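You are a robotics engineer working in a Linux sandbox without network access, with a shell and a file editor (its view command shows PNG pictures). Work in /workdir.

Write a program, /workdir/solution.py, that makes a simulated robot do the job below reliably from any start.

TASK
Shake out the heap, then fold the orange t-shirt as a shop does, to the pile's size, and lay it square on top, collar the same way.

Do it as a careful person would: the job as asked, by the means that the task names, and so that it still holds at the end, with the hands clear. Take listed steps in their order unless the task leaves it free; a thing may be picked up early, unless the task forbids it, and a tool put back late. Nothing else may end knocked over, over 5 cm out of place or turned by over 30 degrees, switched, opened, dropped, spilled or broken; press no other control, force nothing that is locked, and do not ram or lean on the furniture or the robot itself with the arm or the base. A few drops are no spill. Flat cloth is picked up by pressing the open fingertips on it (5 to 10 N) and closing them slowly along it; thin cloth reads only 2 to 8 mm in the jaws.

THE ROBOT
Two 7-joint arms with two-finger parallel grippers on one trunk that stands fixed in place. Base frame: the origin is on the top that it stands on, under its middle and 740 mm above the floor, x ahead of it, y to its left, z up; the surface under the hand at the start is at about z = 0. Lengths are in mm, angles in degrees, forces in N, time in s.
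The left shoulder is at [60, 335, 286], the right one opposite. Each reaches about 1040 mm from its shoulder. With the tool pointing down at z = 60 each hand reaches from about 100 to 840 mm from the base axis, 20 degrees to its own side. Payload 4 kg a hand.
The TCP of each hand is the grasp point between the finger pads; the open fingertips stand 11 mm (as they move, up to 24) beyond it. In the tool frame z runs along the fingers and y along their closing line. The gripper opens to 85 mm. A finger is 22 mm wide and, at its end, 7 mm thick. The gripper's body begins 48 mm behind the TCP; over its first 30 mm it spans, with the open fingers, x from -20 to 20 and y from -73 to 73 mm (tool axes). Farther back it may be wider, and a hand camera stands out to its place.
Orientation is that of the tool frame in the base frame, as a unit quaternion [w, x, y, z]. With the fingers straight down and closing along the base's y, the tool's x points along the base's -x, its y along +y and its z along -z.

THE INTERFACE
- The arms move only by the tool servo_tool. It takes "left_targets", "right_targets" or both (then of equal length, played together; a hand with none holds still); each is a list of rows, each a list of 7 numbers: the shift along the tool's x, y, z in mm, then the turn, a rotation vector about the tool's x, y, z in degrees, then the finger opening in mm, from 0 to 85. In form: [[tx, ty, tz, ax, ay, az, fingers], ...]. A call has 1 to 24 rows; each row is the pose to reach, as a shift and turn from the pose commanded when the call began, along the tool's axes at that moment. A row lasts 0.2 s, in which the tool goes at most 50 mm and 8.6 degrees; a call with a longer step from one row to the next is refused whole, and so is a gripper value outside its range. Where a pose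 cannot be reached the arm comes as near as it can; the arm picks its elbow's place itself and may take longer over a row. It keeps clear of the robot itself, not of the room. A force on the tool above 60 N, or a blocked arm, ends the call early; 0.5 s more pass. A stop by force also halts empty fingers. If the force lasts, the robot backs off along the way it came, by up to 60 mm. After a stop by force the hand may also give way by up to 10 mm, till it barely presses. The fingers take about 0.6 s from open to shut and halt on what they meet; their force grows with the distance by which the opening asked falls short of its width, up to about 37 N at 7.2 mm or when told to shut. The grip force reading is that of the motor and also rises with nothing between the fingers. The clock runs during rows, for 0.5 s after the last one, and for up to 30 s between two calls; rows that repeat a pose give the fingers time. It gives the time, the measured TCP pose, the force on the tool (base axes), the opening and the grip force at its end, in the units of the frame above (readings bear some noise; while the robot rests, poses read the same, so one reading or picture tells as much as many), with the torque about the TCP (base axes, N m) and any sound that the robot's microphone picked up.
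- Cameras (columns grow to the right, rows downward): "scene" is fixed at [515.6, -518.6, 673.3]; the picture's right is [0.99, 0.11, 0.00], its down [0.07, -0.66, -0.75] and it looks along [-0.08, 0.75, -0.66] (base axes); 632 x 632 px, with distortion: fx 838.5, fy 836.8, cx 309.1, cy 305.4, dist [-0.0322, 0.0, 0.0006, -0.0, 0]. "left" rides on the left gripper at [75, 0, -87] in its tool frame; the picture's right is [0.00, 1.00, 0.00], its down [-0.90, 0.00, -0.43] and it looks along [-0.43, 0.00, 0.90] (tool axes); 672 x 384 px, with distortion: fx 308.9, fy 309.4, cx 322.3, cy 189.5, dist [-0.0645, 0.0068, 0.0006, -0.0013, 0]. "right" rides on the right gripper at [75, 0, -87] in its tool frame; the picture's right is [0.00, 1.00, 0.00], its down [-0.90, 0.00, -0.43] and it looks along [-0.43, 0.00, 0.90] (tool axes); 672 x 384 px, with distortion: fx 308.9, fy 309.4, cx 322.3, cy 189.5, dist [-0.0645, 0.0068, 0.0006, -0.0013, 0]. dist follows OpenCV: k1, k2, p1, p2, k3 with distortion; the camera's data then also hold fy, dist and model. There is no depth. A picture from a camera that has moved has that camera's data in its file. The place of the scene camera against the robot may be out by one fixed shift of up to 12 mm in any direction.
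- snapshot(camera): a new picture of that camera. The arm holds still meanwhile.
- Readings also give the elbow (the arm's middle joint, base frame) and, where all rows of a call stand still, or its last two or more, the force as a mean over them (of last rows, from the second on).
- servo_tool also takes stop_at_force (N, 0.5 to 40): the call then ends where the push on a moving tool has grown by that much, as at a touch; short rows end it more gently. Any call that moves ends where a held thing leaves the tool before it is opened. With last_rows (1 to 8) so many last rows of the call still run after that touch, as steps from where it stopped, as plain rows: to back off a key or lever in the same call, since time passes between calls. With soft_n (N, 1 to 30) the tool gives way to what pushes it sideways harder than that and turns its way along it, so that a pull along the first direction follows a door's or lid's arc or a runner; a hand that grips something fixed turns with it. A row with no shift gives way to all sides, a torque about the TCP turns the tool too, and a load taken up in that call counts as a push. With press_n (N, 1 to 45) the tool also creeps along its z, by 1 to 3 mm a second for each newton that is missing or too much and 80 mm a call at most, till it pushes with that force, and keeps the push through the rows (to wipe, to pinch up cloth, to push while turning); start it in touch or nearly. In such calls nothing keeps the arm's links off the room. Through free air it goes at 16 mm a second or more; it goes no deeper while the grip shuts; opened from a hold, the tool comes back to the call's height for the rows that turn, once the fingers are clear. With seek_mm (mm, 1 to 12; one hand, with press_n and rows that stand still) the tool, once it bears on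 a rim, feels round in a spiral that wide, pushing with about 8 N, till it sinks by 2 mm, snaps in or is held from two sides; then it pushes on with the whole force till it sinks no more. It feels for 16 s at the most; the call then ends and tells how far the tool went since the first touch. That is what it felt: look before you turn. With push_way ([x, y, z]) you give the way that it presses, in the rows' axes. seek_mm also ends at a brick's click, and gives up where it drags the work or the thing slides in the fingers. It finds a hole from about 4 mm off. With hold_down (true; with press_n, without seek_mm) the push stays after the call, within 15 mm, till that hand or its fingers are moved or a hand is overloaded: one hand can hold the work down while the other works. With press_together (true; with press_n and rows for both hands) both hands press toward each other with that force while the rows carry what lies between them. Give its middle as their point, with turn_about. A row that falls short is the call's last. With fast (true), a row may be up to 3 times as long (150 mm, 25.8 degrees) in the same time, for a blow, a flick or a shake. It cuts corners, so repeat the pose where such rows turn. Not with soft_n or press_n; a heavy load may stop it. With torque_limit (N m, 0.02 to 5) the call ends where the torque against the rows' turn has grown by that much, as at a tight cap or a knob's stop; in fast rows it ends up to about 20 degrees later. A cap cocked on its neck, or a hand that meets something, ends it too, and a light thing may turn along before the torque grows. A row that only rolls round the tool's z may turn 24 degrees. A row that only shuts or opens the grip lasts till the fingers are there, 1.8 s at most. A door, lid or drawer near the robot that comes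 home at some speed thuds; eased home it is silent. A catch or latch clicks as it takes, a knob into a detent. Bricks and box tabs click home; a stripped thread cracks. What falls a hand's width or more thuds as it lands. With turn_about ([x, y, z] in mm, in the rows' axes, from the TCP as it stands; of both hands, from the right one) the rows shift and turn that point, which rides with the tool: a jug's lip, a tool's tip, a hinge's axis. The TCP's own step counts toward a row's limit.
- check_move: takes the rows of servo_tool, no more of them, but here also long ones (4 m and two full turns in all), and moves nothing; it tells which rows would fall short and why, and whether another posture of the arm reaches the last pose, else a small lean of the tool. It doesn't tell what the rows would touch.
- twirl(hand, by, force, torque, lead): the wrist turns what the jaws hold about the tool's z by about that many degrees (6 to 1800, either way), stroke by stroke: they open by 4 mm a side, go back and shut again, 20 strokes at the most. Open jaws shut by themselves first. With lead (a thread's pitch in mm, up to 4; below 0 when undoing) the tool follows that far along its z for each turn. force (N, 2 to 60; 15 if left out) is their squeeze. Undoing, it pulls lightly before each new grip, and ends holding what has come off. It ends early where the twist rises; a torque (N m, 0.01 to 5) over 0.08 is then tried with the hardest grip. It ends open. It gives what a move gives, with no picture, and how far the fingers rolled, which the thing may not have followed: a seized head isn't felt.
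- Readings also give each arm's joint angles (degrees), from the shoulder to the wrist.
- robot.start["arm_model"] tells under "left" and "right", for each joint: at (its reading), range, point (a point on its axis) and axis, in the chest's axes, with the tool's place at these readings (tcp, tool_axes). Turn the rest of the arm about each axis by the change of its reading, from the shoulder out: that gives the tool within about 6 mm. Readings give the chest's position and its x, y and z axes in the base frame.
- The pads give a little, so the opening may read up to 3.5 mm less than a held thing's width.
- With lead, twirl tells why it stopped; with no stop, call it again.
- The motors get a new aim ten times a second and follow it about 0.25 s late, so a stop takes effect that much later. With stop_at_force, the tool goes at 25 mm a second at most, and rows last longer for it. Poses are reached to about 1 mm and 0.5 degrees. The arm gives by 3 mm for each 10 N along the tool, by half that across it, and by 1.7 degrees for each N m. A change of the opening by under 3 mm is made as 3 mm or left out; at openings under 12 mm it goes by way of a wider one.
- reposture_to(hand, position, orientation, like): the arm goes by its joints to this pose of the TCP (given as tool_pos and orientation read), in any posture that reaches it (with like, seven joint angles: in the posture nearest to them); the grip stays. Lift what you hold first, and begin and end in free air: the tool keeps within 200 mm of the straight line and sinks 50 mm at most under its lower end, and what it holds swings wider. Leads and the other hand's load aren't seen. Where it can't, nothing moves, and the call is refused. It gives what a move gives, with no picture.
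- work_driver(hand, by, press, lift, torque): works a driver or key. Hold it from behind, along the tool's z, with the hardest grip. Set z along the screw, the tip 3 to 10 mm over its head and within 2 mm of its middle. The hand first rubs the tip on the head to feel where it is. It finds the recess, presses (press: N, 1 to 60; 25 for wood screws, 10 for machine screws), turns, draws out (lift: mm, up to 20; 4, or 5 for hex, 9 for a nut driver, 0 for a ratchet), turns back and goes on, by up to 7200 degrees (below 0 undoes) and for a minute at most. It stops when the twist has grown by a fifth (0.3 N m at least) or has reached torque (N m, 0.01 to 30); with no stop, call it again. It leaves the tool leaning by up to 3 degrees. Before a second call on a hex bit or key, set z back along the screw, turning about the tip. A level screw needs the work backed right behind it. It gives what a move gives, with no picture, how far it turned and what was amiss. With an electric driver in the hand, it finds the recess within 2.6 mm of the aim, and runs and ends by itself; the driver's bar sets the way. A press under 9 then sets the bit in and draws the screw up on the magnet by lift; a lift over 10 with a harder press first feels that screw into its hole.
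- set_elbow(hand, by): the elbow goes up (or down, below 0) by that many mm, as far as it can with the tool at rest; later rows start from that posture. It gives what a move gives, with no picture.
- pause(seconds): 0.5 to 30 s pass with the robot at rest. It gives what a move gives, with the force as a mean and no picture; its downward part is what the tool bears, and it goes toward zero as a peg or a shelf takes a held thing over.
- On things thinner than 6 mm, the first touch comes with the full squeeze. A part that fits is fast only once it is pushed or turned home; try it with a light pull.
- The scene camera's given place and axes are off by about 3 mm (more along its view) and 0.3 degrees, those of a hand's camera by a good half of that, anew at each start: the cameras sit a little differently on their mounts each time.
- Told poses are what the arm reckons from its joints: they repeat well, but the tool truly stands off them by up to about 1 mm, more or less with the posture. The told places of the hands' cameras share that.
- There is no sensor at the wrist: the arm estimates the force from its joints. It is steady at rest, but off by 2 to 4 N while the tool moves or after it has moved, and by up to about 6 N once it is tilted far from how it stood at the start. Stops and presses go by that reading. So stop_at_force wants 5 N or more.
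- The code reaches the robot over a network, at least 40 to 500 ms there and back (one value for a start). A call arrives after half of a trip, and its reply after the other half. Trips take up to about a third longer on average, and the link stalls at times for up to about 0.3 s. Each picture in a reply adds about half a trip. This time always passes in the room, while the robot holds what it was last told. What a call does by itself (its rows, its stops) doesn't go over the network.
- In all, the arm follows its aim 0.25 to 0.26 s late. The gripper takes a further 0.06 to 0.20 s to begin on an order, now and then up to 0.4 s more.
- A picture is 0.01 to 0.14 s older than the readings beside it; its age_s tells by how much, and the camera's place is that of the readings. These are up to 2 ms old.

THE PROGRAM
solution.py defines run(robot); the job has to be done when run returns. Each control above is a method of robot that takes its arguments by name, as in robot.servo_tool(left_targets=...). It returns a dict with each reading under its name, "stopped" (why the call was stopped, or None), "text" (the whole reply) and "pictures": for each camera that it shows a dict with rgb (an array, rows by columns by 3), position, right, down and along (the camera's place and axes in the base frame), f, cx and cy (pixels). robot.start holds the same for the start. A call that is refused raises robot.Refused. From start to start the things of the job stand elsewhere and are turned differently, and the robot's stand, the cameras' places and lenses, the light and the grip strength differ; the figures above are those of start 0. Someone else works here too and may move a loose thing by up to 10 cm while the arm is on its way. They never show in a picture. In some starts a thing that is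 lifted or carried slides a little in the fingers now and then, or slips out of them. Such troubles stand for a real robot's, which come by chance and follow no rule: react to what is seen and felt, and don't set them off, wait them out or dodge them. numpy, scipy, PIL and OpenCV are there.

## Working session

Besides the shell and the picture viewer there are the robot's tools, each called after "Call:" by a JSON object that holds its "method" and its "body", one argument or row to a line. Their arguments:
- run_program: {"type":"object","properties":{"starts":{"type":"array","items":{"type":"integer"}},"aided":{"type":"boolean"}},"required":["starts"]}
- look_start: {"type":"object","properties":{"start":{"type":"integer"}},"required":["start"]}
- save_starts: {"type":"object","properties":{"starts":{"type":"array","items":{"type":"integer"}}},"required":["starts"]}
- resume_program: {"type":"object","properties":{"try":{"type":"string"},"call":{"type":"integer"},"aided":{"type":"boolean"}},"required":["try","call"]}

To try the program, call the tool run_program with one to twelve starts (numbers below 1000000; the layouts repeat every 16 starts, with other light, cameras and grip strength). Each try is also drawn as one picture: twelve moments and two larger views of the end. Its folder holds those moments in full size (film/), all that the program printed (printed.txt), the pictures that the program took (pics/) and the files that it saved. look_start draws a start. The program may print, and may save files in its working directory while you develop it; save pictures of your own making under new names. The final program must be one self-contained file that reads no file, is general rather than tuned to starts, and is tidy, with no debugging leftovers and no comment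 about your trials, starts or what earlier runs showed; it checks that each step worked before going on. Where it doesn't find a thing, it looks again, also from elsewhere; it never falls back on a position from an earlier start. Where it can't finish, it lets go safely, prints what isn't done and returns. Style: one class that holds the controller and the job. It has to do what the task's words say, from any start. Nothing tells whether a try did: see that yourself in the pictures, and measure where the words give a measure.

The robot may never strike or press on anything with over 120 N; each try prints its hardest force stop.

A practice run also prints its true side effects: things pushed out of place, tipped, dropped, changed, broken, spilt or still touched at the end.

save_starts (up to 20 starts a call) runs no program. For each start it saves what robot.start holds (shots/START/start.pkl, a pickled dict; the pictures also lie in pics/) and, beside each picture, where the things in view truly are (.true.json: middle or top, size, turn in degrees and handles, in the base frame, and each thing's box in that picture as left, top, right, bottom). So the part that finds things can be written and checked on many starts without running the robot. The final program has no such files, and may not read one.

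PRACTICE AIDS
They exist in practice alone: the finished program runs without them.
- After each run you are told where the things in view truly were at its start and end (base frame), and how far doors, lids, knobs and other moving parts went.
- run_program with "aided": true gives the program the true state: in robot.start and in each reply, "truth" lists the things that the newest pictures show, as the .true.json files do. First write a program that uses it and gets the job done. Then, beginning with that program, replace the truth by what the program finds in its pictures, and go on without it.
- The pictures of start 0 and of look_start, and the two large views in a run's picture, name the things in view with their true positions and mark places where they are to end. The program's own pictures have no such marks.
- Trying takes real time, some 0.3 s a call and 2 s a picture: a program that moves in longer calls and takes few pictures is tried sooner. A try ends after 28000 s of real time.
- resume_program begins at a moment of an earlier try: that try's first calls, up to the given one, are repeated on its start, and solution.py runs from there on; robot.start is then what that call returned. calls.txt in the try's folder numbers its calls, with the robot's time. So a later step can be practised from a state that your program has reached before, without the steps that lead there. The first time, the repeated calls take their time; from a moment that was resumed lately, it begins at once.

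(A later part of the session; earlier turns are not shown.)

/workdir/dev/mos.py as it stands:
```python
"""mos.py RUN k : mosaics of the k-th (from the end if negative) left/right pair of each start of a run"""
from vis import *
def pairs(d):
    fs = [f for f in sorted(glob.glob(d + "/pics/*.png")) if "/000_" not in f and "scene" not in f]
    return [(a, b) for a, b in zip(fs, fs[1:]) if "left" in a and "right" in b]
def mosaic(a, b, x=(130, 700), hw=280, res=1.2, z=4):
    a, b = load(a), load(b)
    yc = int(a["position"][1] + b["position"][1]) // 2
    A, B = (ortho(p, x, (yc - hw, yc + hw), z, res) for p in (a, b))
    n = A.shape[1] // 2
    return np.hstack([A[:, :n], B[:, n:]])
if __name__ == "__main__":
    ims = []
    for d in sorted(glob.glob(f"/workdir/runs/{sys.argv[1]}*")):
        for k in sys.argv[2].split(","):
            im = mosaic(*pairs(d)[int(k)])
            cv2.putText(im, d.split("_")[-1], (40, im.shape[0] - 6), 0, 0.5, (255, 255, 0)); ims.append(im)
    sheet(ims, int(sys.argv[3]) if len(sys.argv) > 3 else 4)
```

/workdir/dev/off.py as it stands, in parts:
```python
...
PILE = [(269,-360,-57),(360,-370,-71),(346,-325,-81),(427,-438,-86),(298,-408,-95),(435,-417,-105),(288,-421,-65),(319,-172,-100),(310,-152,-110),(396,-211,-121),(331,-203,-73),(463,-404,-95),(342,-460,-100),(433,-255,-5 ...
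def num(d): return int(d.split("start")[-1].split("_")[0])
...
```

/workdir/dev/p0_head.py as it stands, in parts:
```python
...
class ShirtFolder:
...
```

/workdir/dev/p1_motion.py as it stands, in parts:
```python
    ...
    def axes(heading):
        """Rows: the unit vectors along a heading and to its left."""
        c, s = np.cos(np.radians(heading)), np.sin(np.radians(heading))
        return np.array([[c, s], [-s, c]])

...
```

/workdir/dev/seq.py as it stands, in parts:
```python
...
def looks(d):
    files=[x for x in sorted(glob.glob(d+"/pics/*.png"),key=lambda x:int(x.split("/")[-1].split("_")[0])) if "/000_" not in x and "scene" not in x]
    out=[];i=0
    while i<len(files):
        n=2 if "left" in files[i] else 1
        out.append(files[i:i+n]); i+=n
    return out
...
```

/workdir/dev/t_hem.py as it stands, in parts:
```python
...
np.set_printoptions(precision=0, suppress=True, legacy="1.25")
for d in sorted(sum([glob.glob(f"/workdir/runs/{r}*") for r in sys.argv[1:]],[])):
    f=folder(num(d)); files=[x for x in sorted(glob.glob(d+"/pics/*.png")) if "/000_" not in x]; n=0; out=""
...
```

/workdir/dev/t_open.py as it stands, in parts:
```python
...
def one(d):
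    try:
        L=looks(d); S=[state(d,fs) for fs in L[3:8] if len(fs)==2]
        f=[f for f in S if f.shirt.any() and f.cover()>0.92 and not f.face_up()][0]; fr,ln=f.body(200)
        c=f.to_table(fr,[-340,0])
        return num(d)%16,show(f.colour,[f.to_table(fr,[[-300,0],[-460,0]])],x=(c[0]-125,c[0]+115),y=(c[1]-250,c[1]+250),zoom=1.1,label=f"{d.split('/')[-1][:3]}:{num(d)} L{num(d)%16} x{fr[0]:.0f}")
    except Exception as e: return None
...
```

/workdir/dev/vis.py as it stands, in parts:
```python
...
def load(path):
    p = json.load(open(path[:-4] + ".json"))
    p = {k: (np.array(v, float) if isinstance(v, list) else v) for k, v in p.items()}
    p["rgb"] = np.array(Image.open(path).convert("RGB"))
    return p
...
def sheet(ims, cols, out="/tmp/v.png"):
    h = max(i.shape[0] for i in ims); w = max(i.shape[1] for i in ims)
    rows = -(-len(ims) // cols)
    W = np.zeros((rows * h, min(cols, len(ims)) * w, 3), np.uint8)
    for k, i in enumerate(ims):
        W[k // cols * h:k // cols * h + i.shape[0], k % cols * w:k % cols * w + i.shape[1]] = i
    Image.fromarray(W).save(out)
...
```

View /tmp/v.png

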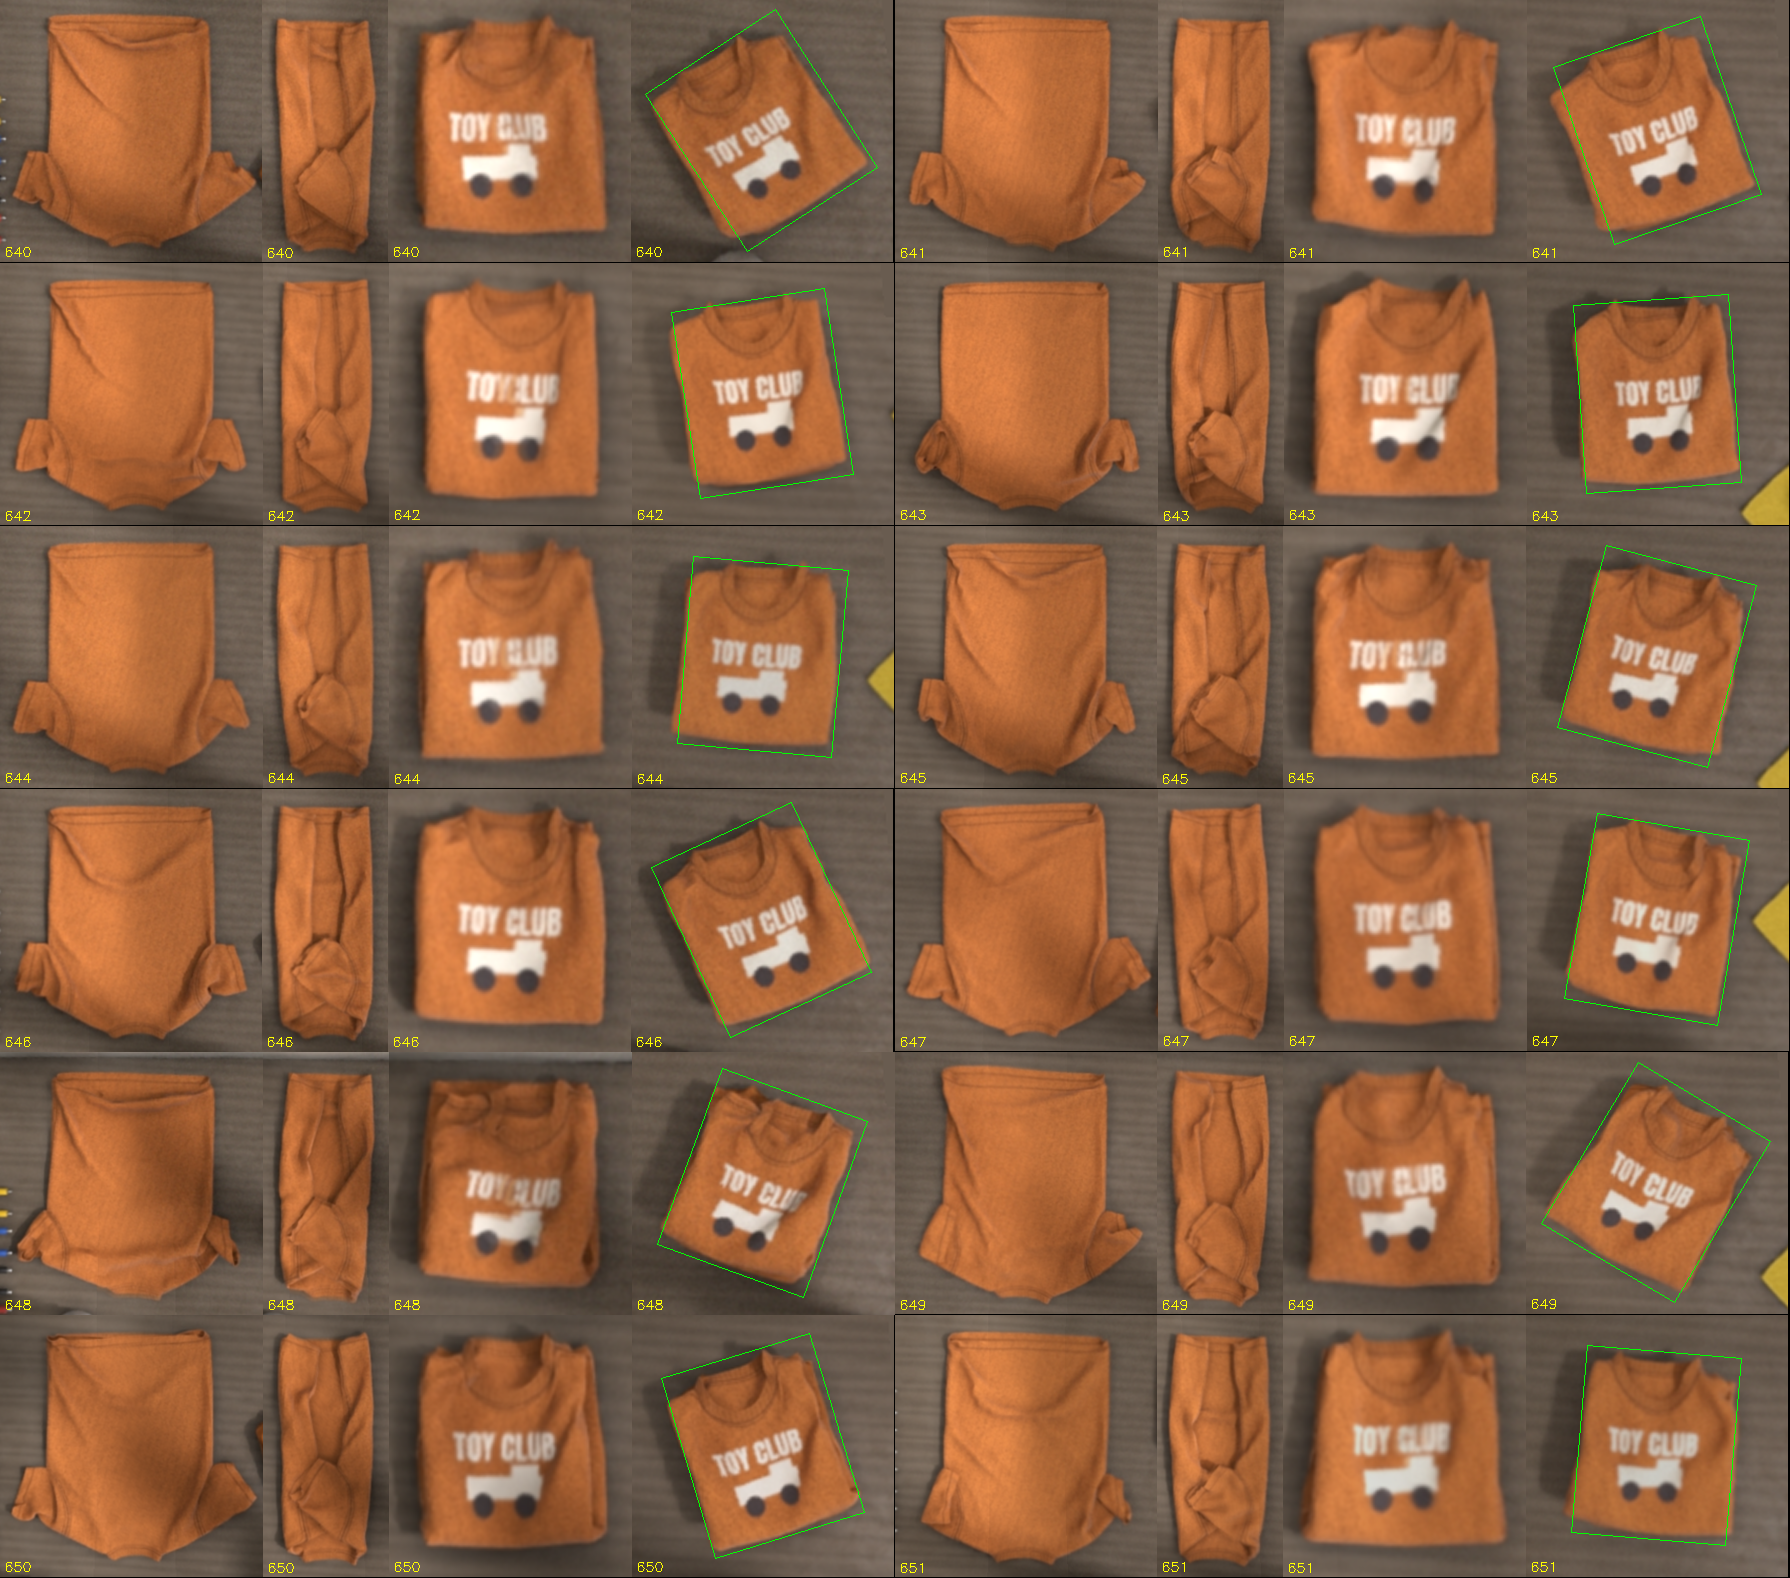

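```bash
cd /workdir; python3 - <<'E'
from PIL import Image
import glob
W=Image.new('RGB',(1800,1200),'white')
for k,s in enumerate((648,649,651)):
    d=f'runs/033_start{s}/'
    im=Image.open(sorted(glob.glob(d+'pics/*right.png'))[-1]).convert('RGB').crop((180,0,480,300)).resize((600,600),Image.LANCZOS)
    W.paste(im,(600*k,0))
    f=Image.open(d+'film.png').convert('RGB'); print(f.size)
    w,h=f.size
    g=f.crop((0,h-h*2//5,w,h)); g.thumbnail((600,600)); W.paste(g,(600*k,600))
W.save('/tmp/v.png')
E
```

```text
(1280, 1000)
(1280, 1000)
(1280, 1000)
```

View /tmp/v.png

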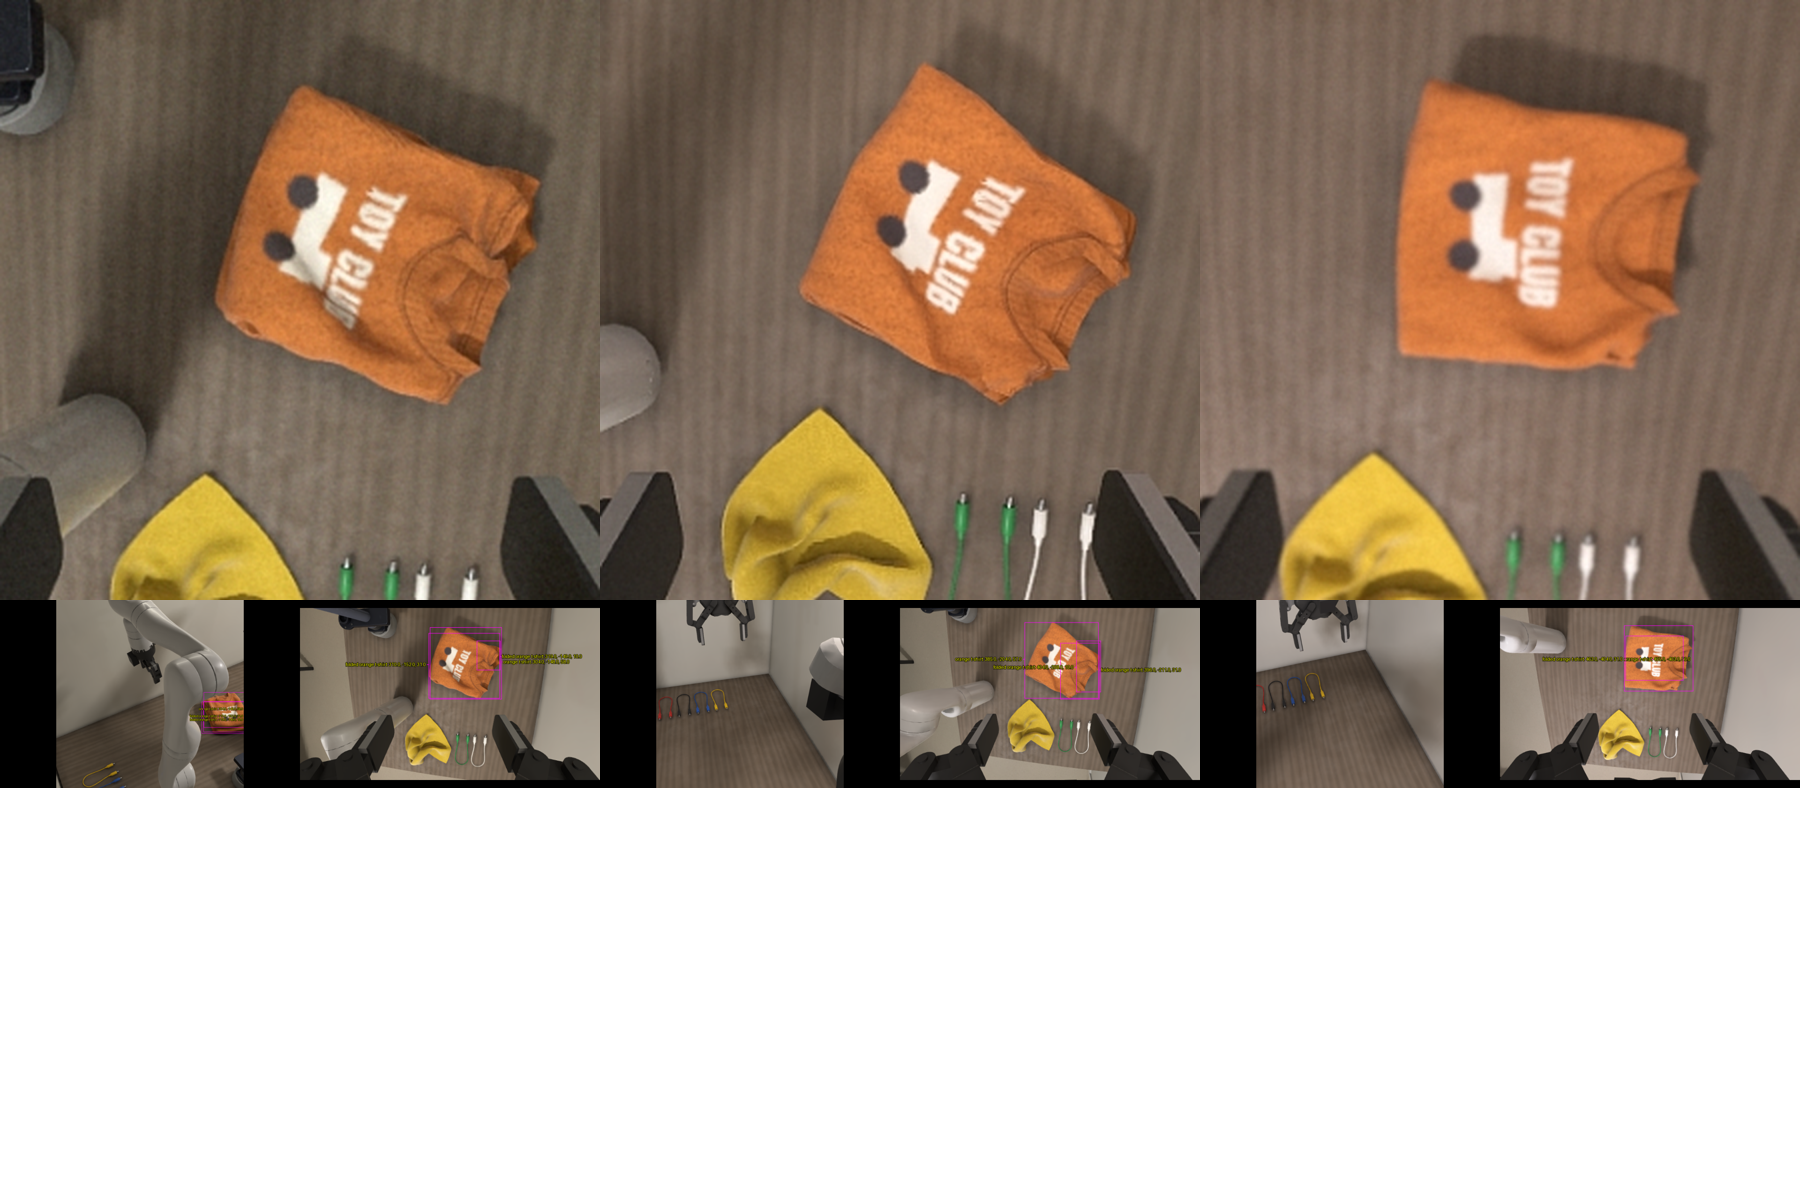

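View /workdir/runs/033_start648/film.png

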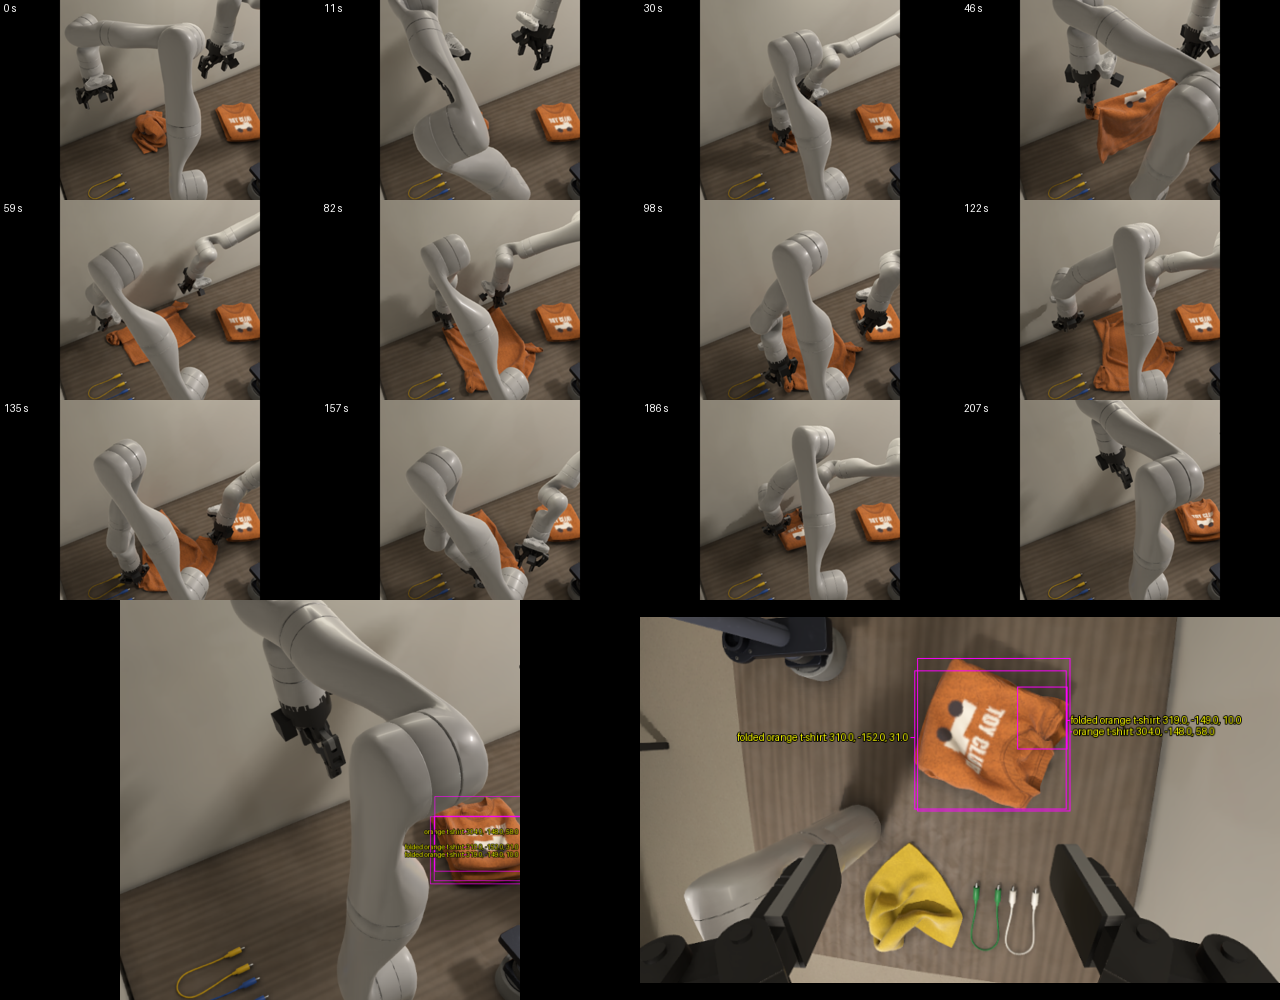

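```bash
cd /workdir/dev; python seq.py 033 649 5 "L[0:10]"
```

```text
(no output)
```

View /tmp/v.png

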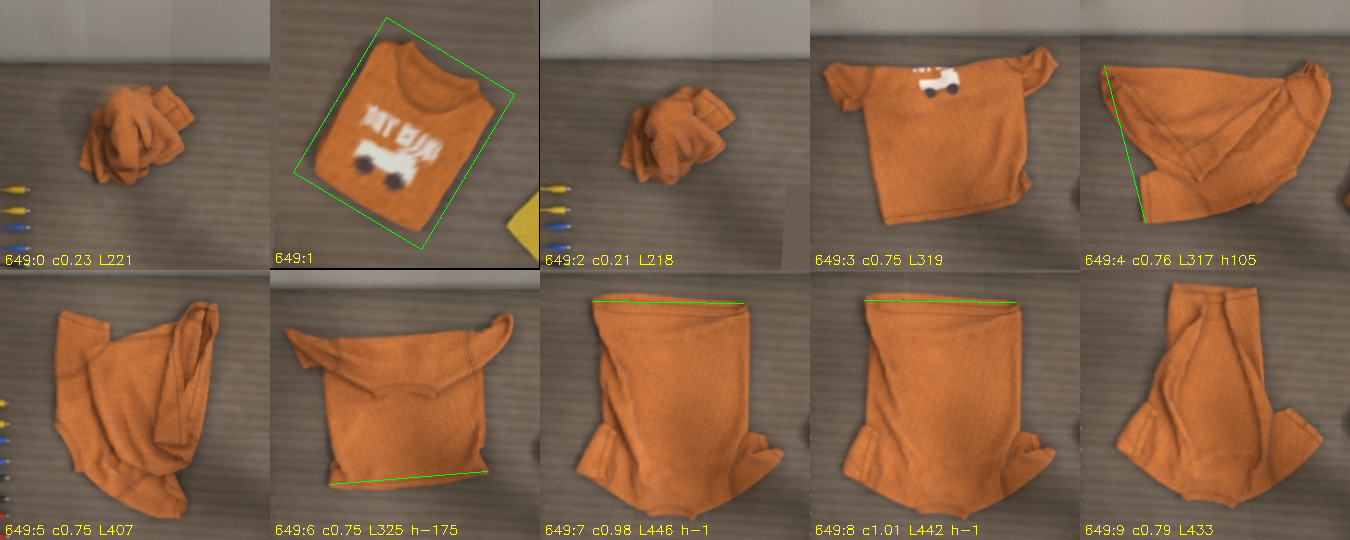

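```bash
cd /workdir/dev; cat neat.py; for r in 025 026 031 032; do python neat.py $r 2>&1 | cut -c1-200; done
```

```text
"""neat.py RUN [starts]: squareness and stereo heights of the packets"""
from off import *
import re
ims=[]
sel=sys.argv[2].split(",") if len(sys.argv)>2 else None
def one(d):
    try: return _one(d)
    except Exception as e: print(num(d),e); return []
def _one(d):
    f=folder(num(d)); L=open(d+"/log.txt").read().split("\n")
    files=[x for x in sorted(glob.glob(d+"/pics/*.png")) if "/000_" not in x]; n=0; out=[]
    for l in L:
        if re.match(r"#\d+ snap",l): n+=1
        if l.startswith("packet "):
            N=[float(x) for x in re.findall(r"-?\d+\.?\d*",l)]; fr=np.array(N[:3])
            pics=[load(x) for x in files[n-2:n]]; c,_=f.top_view(pics,12)
            m=[b for b in f.blobs(f.orange(c)) if f.sample(b,fr[:2])][0]; P=GRID[m].astype(np.float32)
            (_,(a,b),_)=cv2.minAreaRect(P)
            q=f.to_frame(fr,P); hem=-N[5]
            w=[np.ptp(q[abs(q[:,0]-s)<2,1])+2 for s in (-80,0,70)]
            print(num(d),f"size {np.ptp(q,axis=0).round()+2} fill {m.sum()*4/(a+2)/(b+2):.3f} overhang {q[:,0].max()-hem:.0f} widths {np.round(w)}")
            o=dict(x=(fr[0]-135,fr[0]+135),y=(fr[1]-125,fr[1]+125),zoom=2)
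            out+=[show(c,label=str(num(d)),**o)]
    return out
for d in sorted(glob.glob(f"/workdir/runs/{sys.argv[1]}*"),key=lambda d:(d.split("/")[-1][:3],num(d))):
    if not sel or str(num(d)) in sel: ims+=one(d)
sheet(ims,6)
171 size [225. 201.] fill 0.896 overhang 26 widths [196. 198. 190.]
171 size [223. 198.] fill 0.882 overhang 24 widths [198. 184. 188.]
172 size [226. 192.] fill 0.891 overhang 30 widths [188. 192. 174.]
175 size [220. 192.] fill 0.901 overhang 21 widths [178. 182. 182.]
176 size [223. 195.] fill 0.890 overhang 28 widths [192. 184. 178.]
178 size [220. 204.] fill 0.900 overhang 16 widths [198. 192. 196.]
180 size [221. 201.] fill 0.898 overhang 21 widths [200. 194. 190.]
181 size [220. 204.] fill 0.870 overhang 22 widths [196. 188. 184.]
182 size [219. 193.] fill 0.876 overhang 20 widths [192. 180. 176.]
183 size [222. 203.] fill 0.903 overhang 22 widths [198. 196. 190.]
184 size [204. 191.] fill 0.907 overhang 12 widths [182. 181. 172.]
186 size [219. 196.] fill 0.901 overhang 25 widths [194. 186. 188.]
187 size [222. 205.] fill 0.900 overhang 16 widths [198. 198. 194.]
188 size [224. 202.] fill 0.911 overhang 23 widths [198. 198. 184.]
191 size [220. 203.] fill 0.916 overhang 15 widths [198. 200. 190.]
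192 size [220. 196.] fill 0.897 overhang 22 widths [192. 186. 182.]
194 size [222. 199.] fill 0.908 overhang 18 widths [192. 190. 186.]
199 size [220. 200.] fill 0.889 overhang 19 widths [194. 186. 178.]
200 size [227. 201.] fill 0.863 overhang 39 widths [198. 194. 178.]
201 size [222. 195.] fill 0.916 overhang 21 widths [188. 192. 186.]
202 size [223. 206.] fill 0.892 overhang 24 widths [204. 196. 190.]
232 size [222. 191.] fill 0.893 overhang 22 widths [187. 185. 173.]
280 size [220. 199.] fill 0.897 overhang 12 widths [194. 192. 182.]
312 size [211. 191.] fill 0.924 overhang 14 widths [186. 184. 176.]
328 size [213. 190.] fill 0.913 overhang 8 widths [180. 184. 180.]
360 size [216. 192.] fill 0.921 overhang 13 widths [190. 184. 176.]
376 size [223. 190.] fill 0.905 overhang 26 widths [182. 182. 182.]
408 size [221. 195.] fill 0.870 overhang 25 widths [188. 182. 162.]
424 size [215. 205.] fill 0.904 overhang 14 widths [202. 196. 188.]
440 size [212. 194.] fill 0.919 overhang 3 widths [192. 186. 176.]
456 size [216. 200.] fill 0.914 overhang 5 widths [188. 188. 182.]
472 size [216. 200.] fill 0.907 overhang 7 widths [198. 194. 176.]
520 size [214. 188.] fill 0.931 overhang 6 widths [182. 182. 172.]
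536 size [217. 200.] fill 0.922 overhang 4 widths [194. 188. 178.]
552 size [218. 211.] fill 0.893 overhang 24 widths [200. 202. 190.]
568 size [220. 197.] fill 0.912 overhang 13 widths [188. 194. 184.]
```

```bash
cd /workdir/dev; cmp ../solution.py old/final033.py && echo "solution.py = final033"; cat seq.py; cat off.py; for f in ../runs/0{25,26,31,32}_*/log.txt; do if grep -q DONE $f; then echo -n "$(basename $(dirname $f)):$(grep '   truth' $f | tail -1 | grep -o "'top_z': [0-9]*" | cut -d' ' -f2) "; fi; done; echo
```

```text
solution.py = final033
"""seq.py RUN starts [cols] [slice]: top views of every look of a plain run, with what the program makes of it"""
from off import *
import os
def looks(d):
    files=[x for x in sorted(glob.glob(d+"/pics/*.png"),key=lambda x:int(x.split("/")[-1].split("_")[0])) if "/000_" not in x and "scene" not in x]
    out=[];i=0
    while i<len(files):
        n=2 if "left" in files[i] else 1
        out.append(files[i:i+n]); i+=n
    return out
def state(d,fs):
    f=folder(num(d)); p=PILE[num(d)%16]; f.pile=np.array([p[0],p[1],p[2]+90.]); f.pile_size=np.array([227,187.])
    pics=[load(x) for x in fs]
    f.colour,_=f.top_view(pics,6 if len(fs)==2 else 55); f.cam=np.mean([p["position"][:2] for p in pics],axis=0)
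    b=f.blobs(f.orange(f.colour)&~f.on_pile(6))
    if b and len(fs)==2: f.shirt=b[0]; f.place=GRID[b[0]].mean(axis=0)
    return f
if __name__=="__main__":
    ims=[]; sel=sys.argv[2].split(",")
    for d in sorted(glob.glob(f"/workdir/runs/{sys.argv[1]}*"),key=lambda d:(d.split("/")[-1][:3],num(d))):
        if sel!=["all"] and str(num(d)) not in sel: continue
        L=list(enumerate(looks(d)))
        for k,fs in (eval(sys.argv[4]) if len(sys.argv)>4 else L[2:]):
            f=state(d,fs); Zm=float(os.environ.get("Z",1))
            if len(fs)==2:
                hem,half=f.find_hem(); m=f.place; marks=[] if hem is None else [f.to_table(hem,[[0,half],[0,-half]])]
                try: ln=f.body(200)[1]
                except Exception: ln=0
                lab=f"{num(d)}:{k} c{f.cover():.2f} L{ln:.0f}"+("" if hem is None else f" h{hem[2]:.0f}")+(" up" if f.face_up() else "")
                ims.append(show(f.colour,marks,x=(m[0]-270,m[0]+270),y=(m[1]-270,m[1]+270),zoom=Zm,label=lab))
            else:
                m=f.pile[:2]
                ims.append(show(f.colour,[f.to_table(f.pile,np.array([[1,1],[1,-1],[-1,-1],[-1,1]])*[114.5,94.5])],x=(m[0]-170,m[0]+170),y=(m[1]-170,m[1]+170),zoom=Zm*1.58,label=f"{num(d)}:{k}"))
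    sheet(ims,int(sys.argv[3]) if len(sys.argv)>3 else 7)
"""offline access to the class"""
import pickle, glob, sys
from vis import load, sheet
from mos import pairs
src = "".join(open(f"/workdir/dev/{f}").read() for f in sorted(x.split("/")[-1] for x in glob.glob("/workdir/dev/p[0-9]_*.py")))
exec(compile(src, "sol", "exec"))
class Fake:
    Refused = ValueError
    def __init__(s, k): s.start = pickle.load(open(f"/workdir/shots/{k % 16}/start.pkl", "rb"))
WX = {8: 591, 10: 641, 2: 741, 7: 741, 11: 741, 13: 741}
WY = {6: 226, 11: 226, 12: 226, 2: 326, 10: 426, 13: 426, 8: 476, 9: 476, 7: 526}
PILE = [(269,-360,-57),(360,-370,-71),(346,-325,-81),(427,-438,-86),(298,-408,-95),(435,-417,-105),(288,-421,-65),(319,-172,-100),(310,-152,-110),(396,-211,-121),(331,-203,-73),(463,-404,-95),(342,-460,-100),(433,-255,-55),(368,-376,-105),(384,-376,-118)]
def num(d): return int(d.split("start")[-1].split("_")[0])
def folder(k, walls=True):
    f = ShirtFolder(Fake(k))
    if walls: f.walls = np.array([WX.get(k % 16, 691), WY.get(k % 16, 276) + 205.])
    return f
def show(colour, marks=(), x=(60, 760), y=(-320, 320), label="", zoom=1.5, masks=()):
    im = np.clip(np.exp(colour) * [105, 92, 80], 0, 255).astype(np.uint8)
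    im = cv2.resize(im, None, fx=zoom, fy=zoom, interpolation=cv2.INTER_CUBIC)
    px = lambda p: (int(round(((p[1] + 800) / CELL + .5) * zoom - .5)), int(round((p[0] / CELL + .5) * zoom - .5)))
    for m, c in masks:
        cs, _ = cv2.findContours(cv2.resize(m.astype(np.uint8), None, fx=zoom, fy=zoom, interpolation=cv2.INTER_NEAREST), cv2.RETR_LIST, cv2.CHAIN_APPROX_NONE)
        cv2.drawContours(im, cs, -1, c, 1)
    for m in marks:
        m = np.asarray(m)
        if m.ndim == 1: cv2.circle(im, px(m), 3, (0, 255, 255), -1)
        else: cv2.polylines(im, [np.array([px(p) for p in m])], len(m) > 2, (0, 255, 0), 1)
    a, b = px((x[0], y[0])), px((x[1], y[1]))
    im = np.ascontiguousarray(im[max(a[1], 0):b[1], max(a[0], 0):b[0]][::-1, ::-1])
    cv2.putText(im, label, (4, im.shape[0] - 6), 0, 0.45, (255, 255, 0))
    return im
025_start171:88 025_start172:81 025_start175:87 025_start176:86 025_start178:86 025_start180:84 025_start181:81 025_start182:85 025_start183:85 025_start184:89 025_start186:83 026_start187:81 026_start188:81 026_start191:84 026_start192:84 026_start194:82 026_start199:84 026_start200:83 026_start201:83 026_start202:80 031_start232:94 031_start280:89 031_start312:83 031_start328:88 031_start360:84 031_start376:89 031_start408:93 032_start424:88 032_start440:88 032_start456:84 032_start472:90 032_start520:86 032_start536:88 032_start552:87 032_start568:90 
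```

```bash
cd /workdir/dev; cat > ends.py <<'E'
"""ends.py RUN[,RUN] [cols]: the last picture of each try, upright in the pile's frame"""
from seq import *
def upright(p,frame,z,hs=135,ht=125,k=1.25):
    s,t=np.meshgrid(np.arange(hs,-hs,-1/k),np.arange(ht,-ht,-1/k),indexing="ij")
    P=np.dstack([frame[:2]+np.dstack([s,t])@ShirtFolder.axes(frame[2]),0*s+z])-p["position"]
    x,y=P@p["right"]/(P@p["along"]),P@p["down"]/(P@p["along"]); k1,k2,p1,p2,_=p["dist"]; r2=x*x+y*y; sc=1+r2*(k1+r2*k2)
    u=p["f"]*(x*sc+2*p1*x*y+p2*(r2+2*x*x))+p["cx"]; v=p["fy"]*(y*sc+p1*(r2+2*y*y)+2*p2*x*y)+p["cy"]
    return cv2.remap(p["rgb"],u.astype(np.float32),v.astype(np.float32),cv2.INTER_CUBIC)
if __name__=="__main__":
    ims=[]
    for r in sys.argv[1].split(","):
        for d in sorted(glob.glob(f"/workdir/runs/{r}*"),key=num):
            L=looks(d)
            if not L or len(L[-1])==2: continue
            p=PILE[num(d)%16]; im=upright(load(L[-1][0]),np.array([p[0],p[1],p[2]+90.]),62)
            cv2.putText(im,f"{num(d)} L{num(d)%16}",(4,im.shape[0]-6),0,0.5,(255,255,0)); ims.append(im)
    sheet(ims,int(sys.argv[2]) if len(sys.argv)>2 else 6)
E
python ends.py 027,033
```

```text
(no output)
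```

View /tmp/v.png

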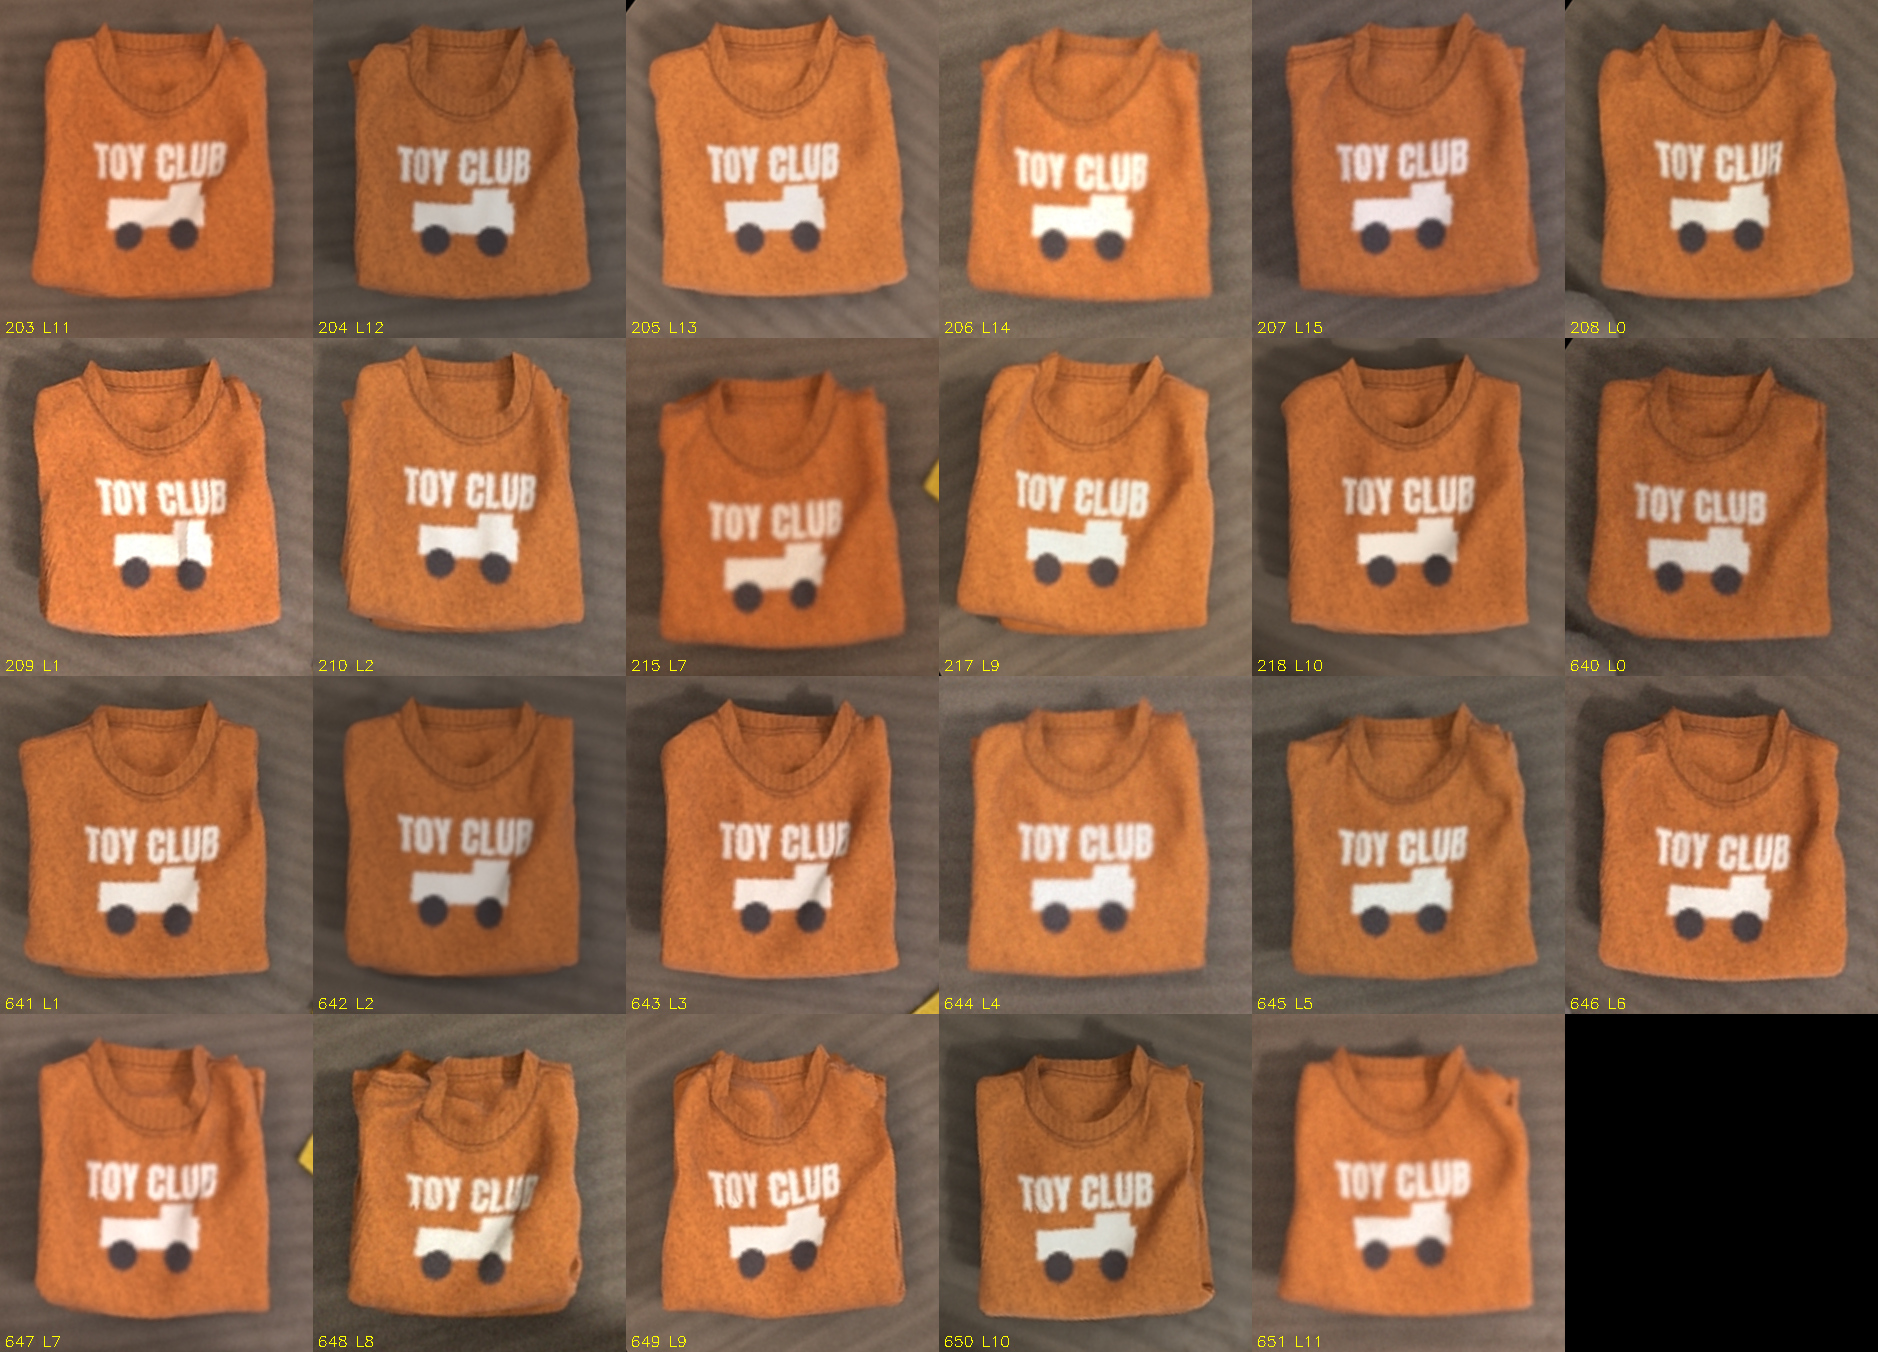

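```bash
cd /workdir/dev; ls -t | head -40; ls -t hook* | head -5; for h in $(ls -t hook* | grep -v -E "hook[01].py" | head -2); do echo "== $h"; cat $h; done; sed -n 60,100p ../runs/033_start648/calls.txt | tr '\n' ';'; python ends.py 030,031,032
```

```text
ends.py
old
var.py
p5_job.py
p4_hand.py
ed.py
p3_find.py
a.py
t_open.py
t_collar.py
hook_r.py
t_same.py
t_col.py
p1_motion.py
p0_head.py
fin.py
seq.py
offs.py
dry.py
stage.py
neat.py
hook1.py
e.py
rep.py
states.py
hook0.py
hook_res.py
posture.py
mk.sh
t_lean.py
t_mid.py
t_hem.py
t_pack.py
own.py
hmap.py
x_check.py
judge.py
raw.py
sm.sh
off.py
hook_r.py
hook1.py
hook0.py
hook_res.py
== hook_r.py
for _old, _new in VARIANTS.get(START, []):
    assert SRC.count(_old) == 1, _old
    SRC = SRC.replace(_old, _new)
exec(compile(SRC, "sol", "exec"))
class Dev(ShirtFolder):
    def survey(s):
        super().survey(); say("survey", s.walls, s.pile, s.pile_size, s.pile_top, s.lane)
    def spread(s):
        say("hem", *s.find_hem(), s.face_up(), s.shirt.sum() * 4, s.stage); super().spread()
    def spread_by_tip(s, *a):
        say("tip", a); super().spread_by_tip(*a)
    def tucks(s, *a):
        r = super().tucks(*a); say("sleeves", *r); return r
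    def fold_sides(s):
        say("open", *s.body(200), round(100 * s.cover()))
        try: super().fold_sides()
        finally:
            (frame, length), width = s.body(350), 0
            say("strip", frame, length, width, [s.edges(frame, -x).round().tolist() for x in (20, 100, 200, 300, 360)])
    def outermost(s, frame, *a):
        r = super().outermost(frame, *a); say("flap", r, s.edges(frame, r)); return r
    def box(s, frame):
        middle, size = super().box(frame)
        if sys._getframe(1).f_code.co_name == "stack": say("packet", np.array([*s.to_table(frame, middle), frame[2]]), size, middle, s.print_frame(s.colour, s.shirt))
        return middle, size
    def printed(s, picture, z):
        cloth, mark = super().printed(picture, z); g = sys._getframe(1)
        if g.f_code.co_name == "lies_square" and mark is not None:
            say("final", np.max(np.abs(s.to_frame(s.pile, GRID[cloth])) - s.pile_size / 2), s.to_frame(s.pile, mark[:2]) - s.print_due, s.wrap(mark[2] - s.pile[2]))
        return cloth, mark
    def lies_square(s):
        r = super().lies_square(); say("DONE" if r else "Not square"); return r
    def put_down(s):
        e = sys.exc_info()[1]
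        say("Interrupted:" if sys._getframe(1).f_code.co_name == "attempt" else "Starting over:", e)
        if isinstance(e, ValueError): say(traceback.format_exc()[-700:])
        super().put_down()
def run(robot):
    np.set_printoptions(precision=1, suppress=True, legacy="1.25")
    f = Dev(Spy(robot))
    f.walls = np.array([596., 690]); f.pile = np.array([311, -150, -20.]); f.pile_size = np.array([226., 187]); f.pile_top = 38
    f.lane = np.array([530, 213., 0]); f.place = np.array([415., 212])
    class Enough(Exception): pass
    move = f.move
    def short(*g, **k):
        if len(g) == 4:
            move(f.vary(g[0], rise=6), f.vary(g[0], rise=3), *[f.vary(g[0], rise=2, shift=[k, 0]) for k in range(9)]); raise Enough
        move(*g, **k)
    f.move = short
    for x, y in ((195, 350), (195, 368), (215, 352), (235, 337), (255, 322)):
        say("probe", x, y)
        try: f.pinch(f.pair(np.array([x, y - 134, 0.]), 0, 134, 0, 90), f.lengthways(0))
        except Enough: pass
        except RuntimeError as e: say("FAIL", e)
        try: f.hover(f.pair(np.array([420, 212, 0]), 0, 150, 450, 90, outward=-10, gap=85))
        except RuntimeError as e: say("FAIL hover", e)
    f.move = move
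    globals()["ROUNDS"] = 1; globals()["SPREADS"] = 4
    try: f.work()
    except Exception: say(traceback.format_exc()[-600:])
== hook_res.py
exec(compile(SRC, "sol", "exec"))
def run(robot):
    np.set_printoptions(precision=1, suppress=True, legacy="1.25")
    try:
        f = ShirtFolder(Spy(robot)); f.walls = np.array([691., 481.]); f.pile_top = 40
        if START == 143:
            f.look_at_pile(np.array([384., -376])); f.look(np.array([350., 0]))
        else:
            f.pose[:, GAP] = 0; f.put_down(); f.look(np.array([350., 0]))
    except Exception: say(traceback.format_exc()[-900:])
60 128.2 s servo_tool;61 128.2 s snapshot;62 128.3 s snapshot;63 131.6 s servo_tool;64 133.2 s servo_tool;65 135.3 s servo_tool;66 136.1 s servo_tool;67 142.0 s servo_tool;68 148.2 s servo_tool;69 149.2 s servo_tool;70 151.8 s servo_tool;71 153.3 s reposture_to;72 153.4 s snapshot;73 153.5 s snapshot;74 156.6 s servo_tool;75 158.2 s servo_tool;76 160.4 s servo_tool;77 161.2 s servo_tool;78 166.8 s servo_tool;79 169.3 s servo_tool;80 172.2 s servo_tool;81 174.5 s reposture_to;82 176.1 s reposture_to;83 176.1 s snapshot;84 176.2 s snapshot;85 178.6 s servo_tool;86 178.7 s snapshot;87 181.0 s servo_tool;88 181.1 s snapshot;89 181.2 s snapshot;90 184.1 s servo_tool;91 185.6 s servo_tool;92 188.1 s servo_tool;93 189.0 s servo_tool;94 191.0 s servo_tool;95 194.4 s servo_tool;96 198.3 s servo_tool;97 200.5 s servo_tool;98 203.2 s servo_tool;99 207.2 s reposture_to;100 207.3 s snapshot;
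```

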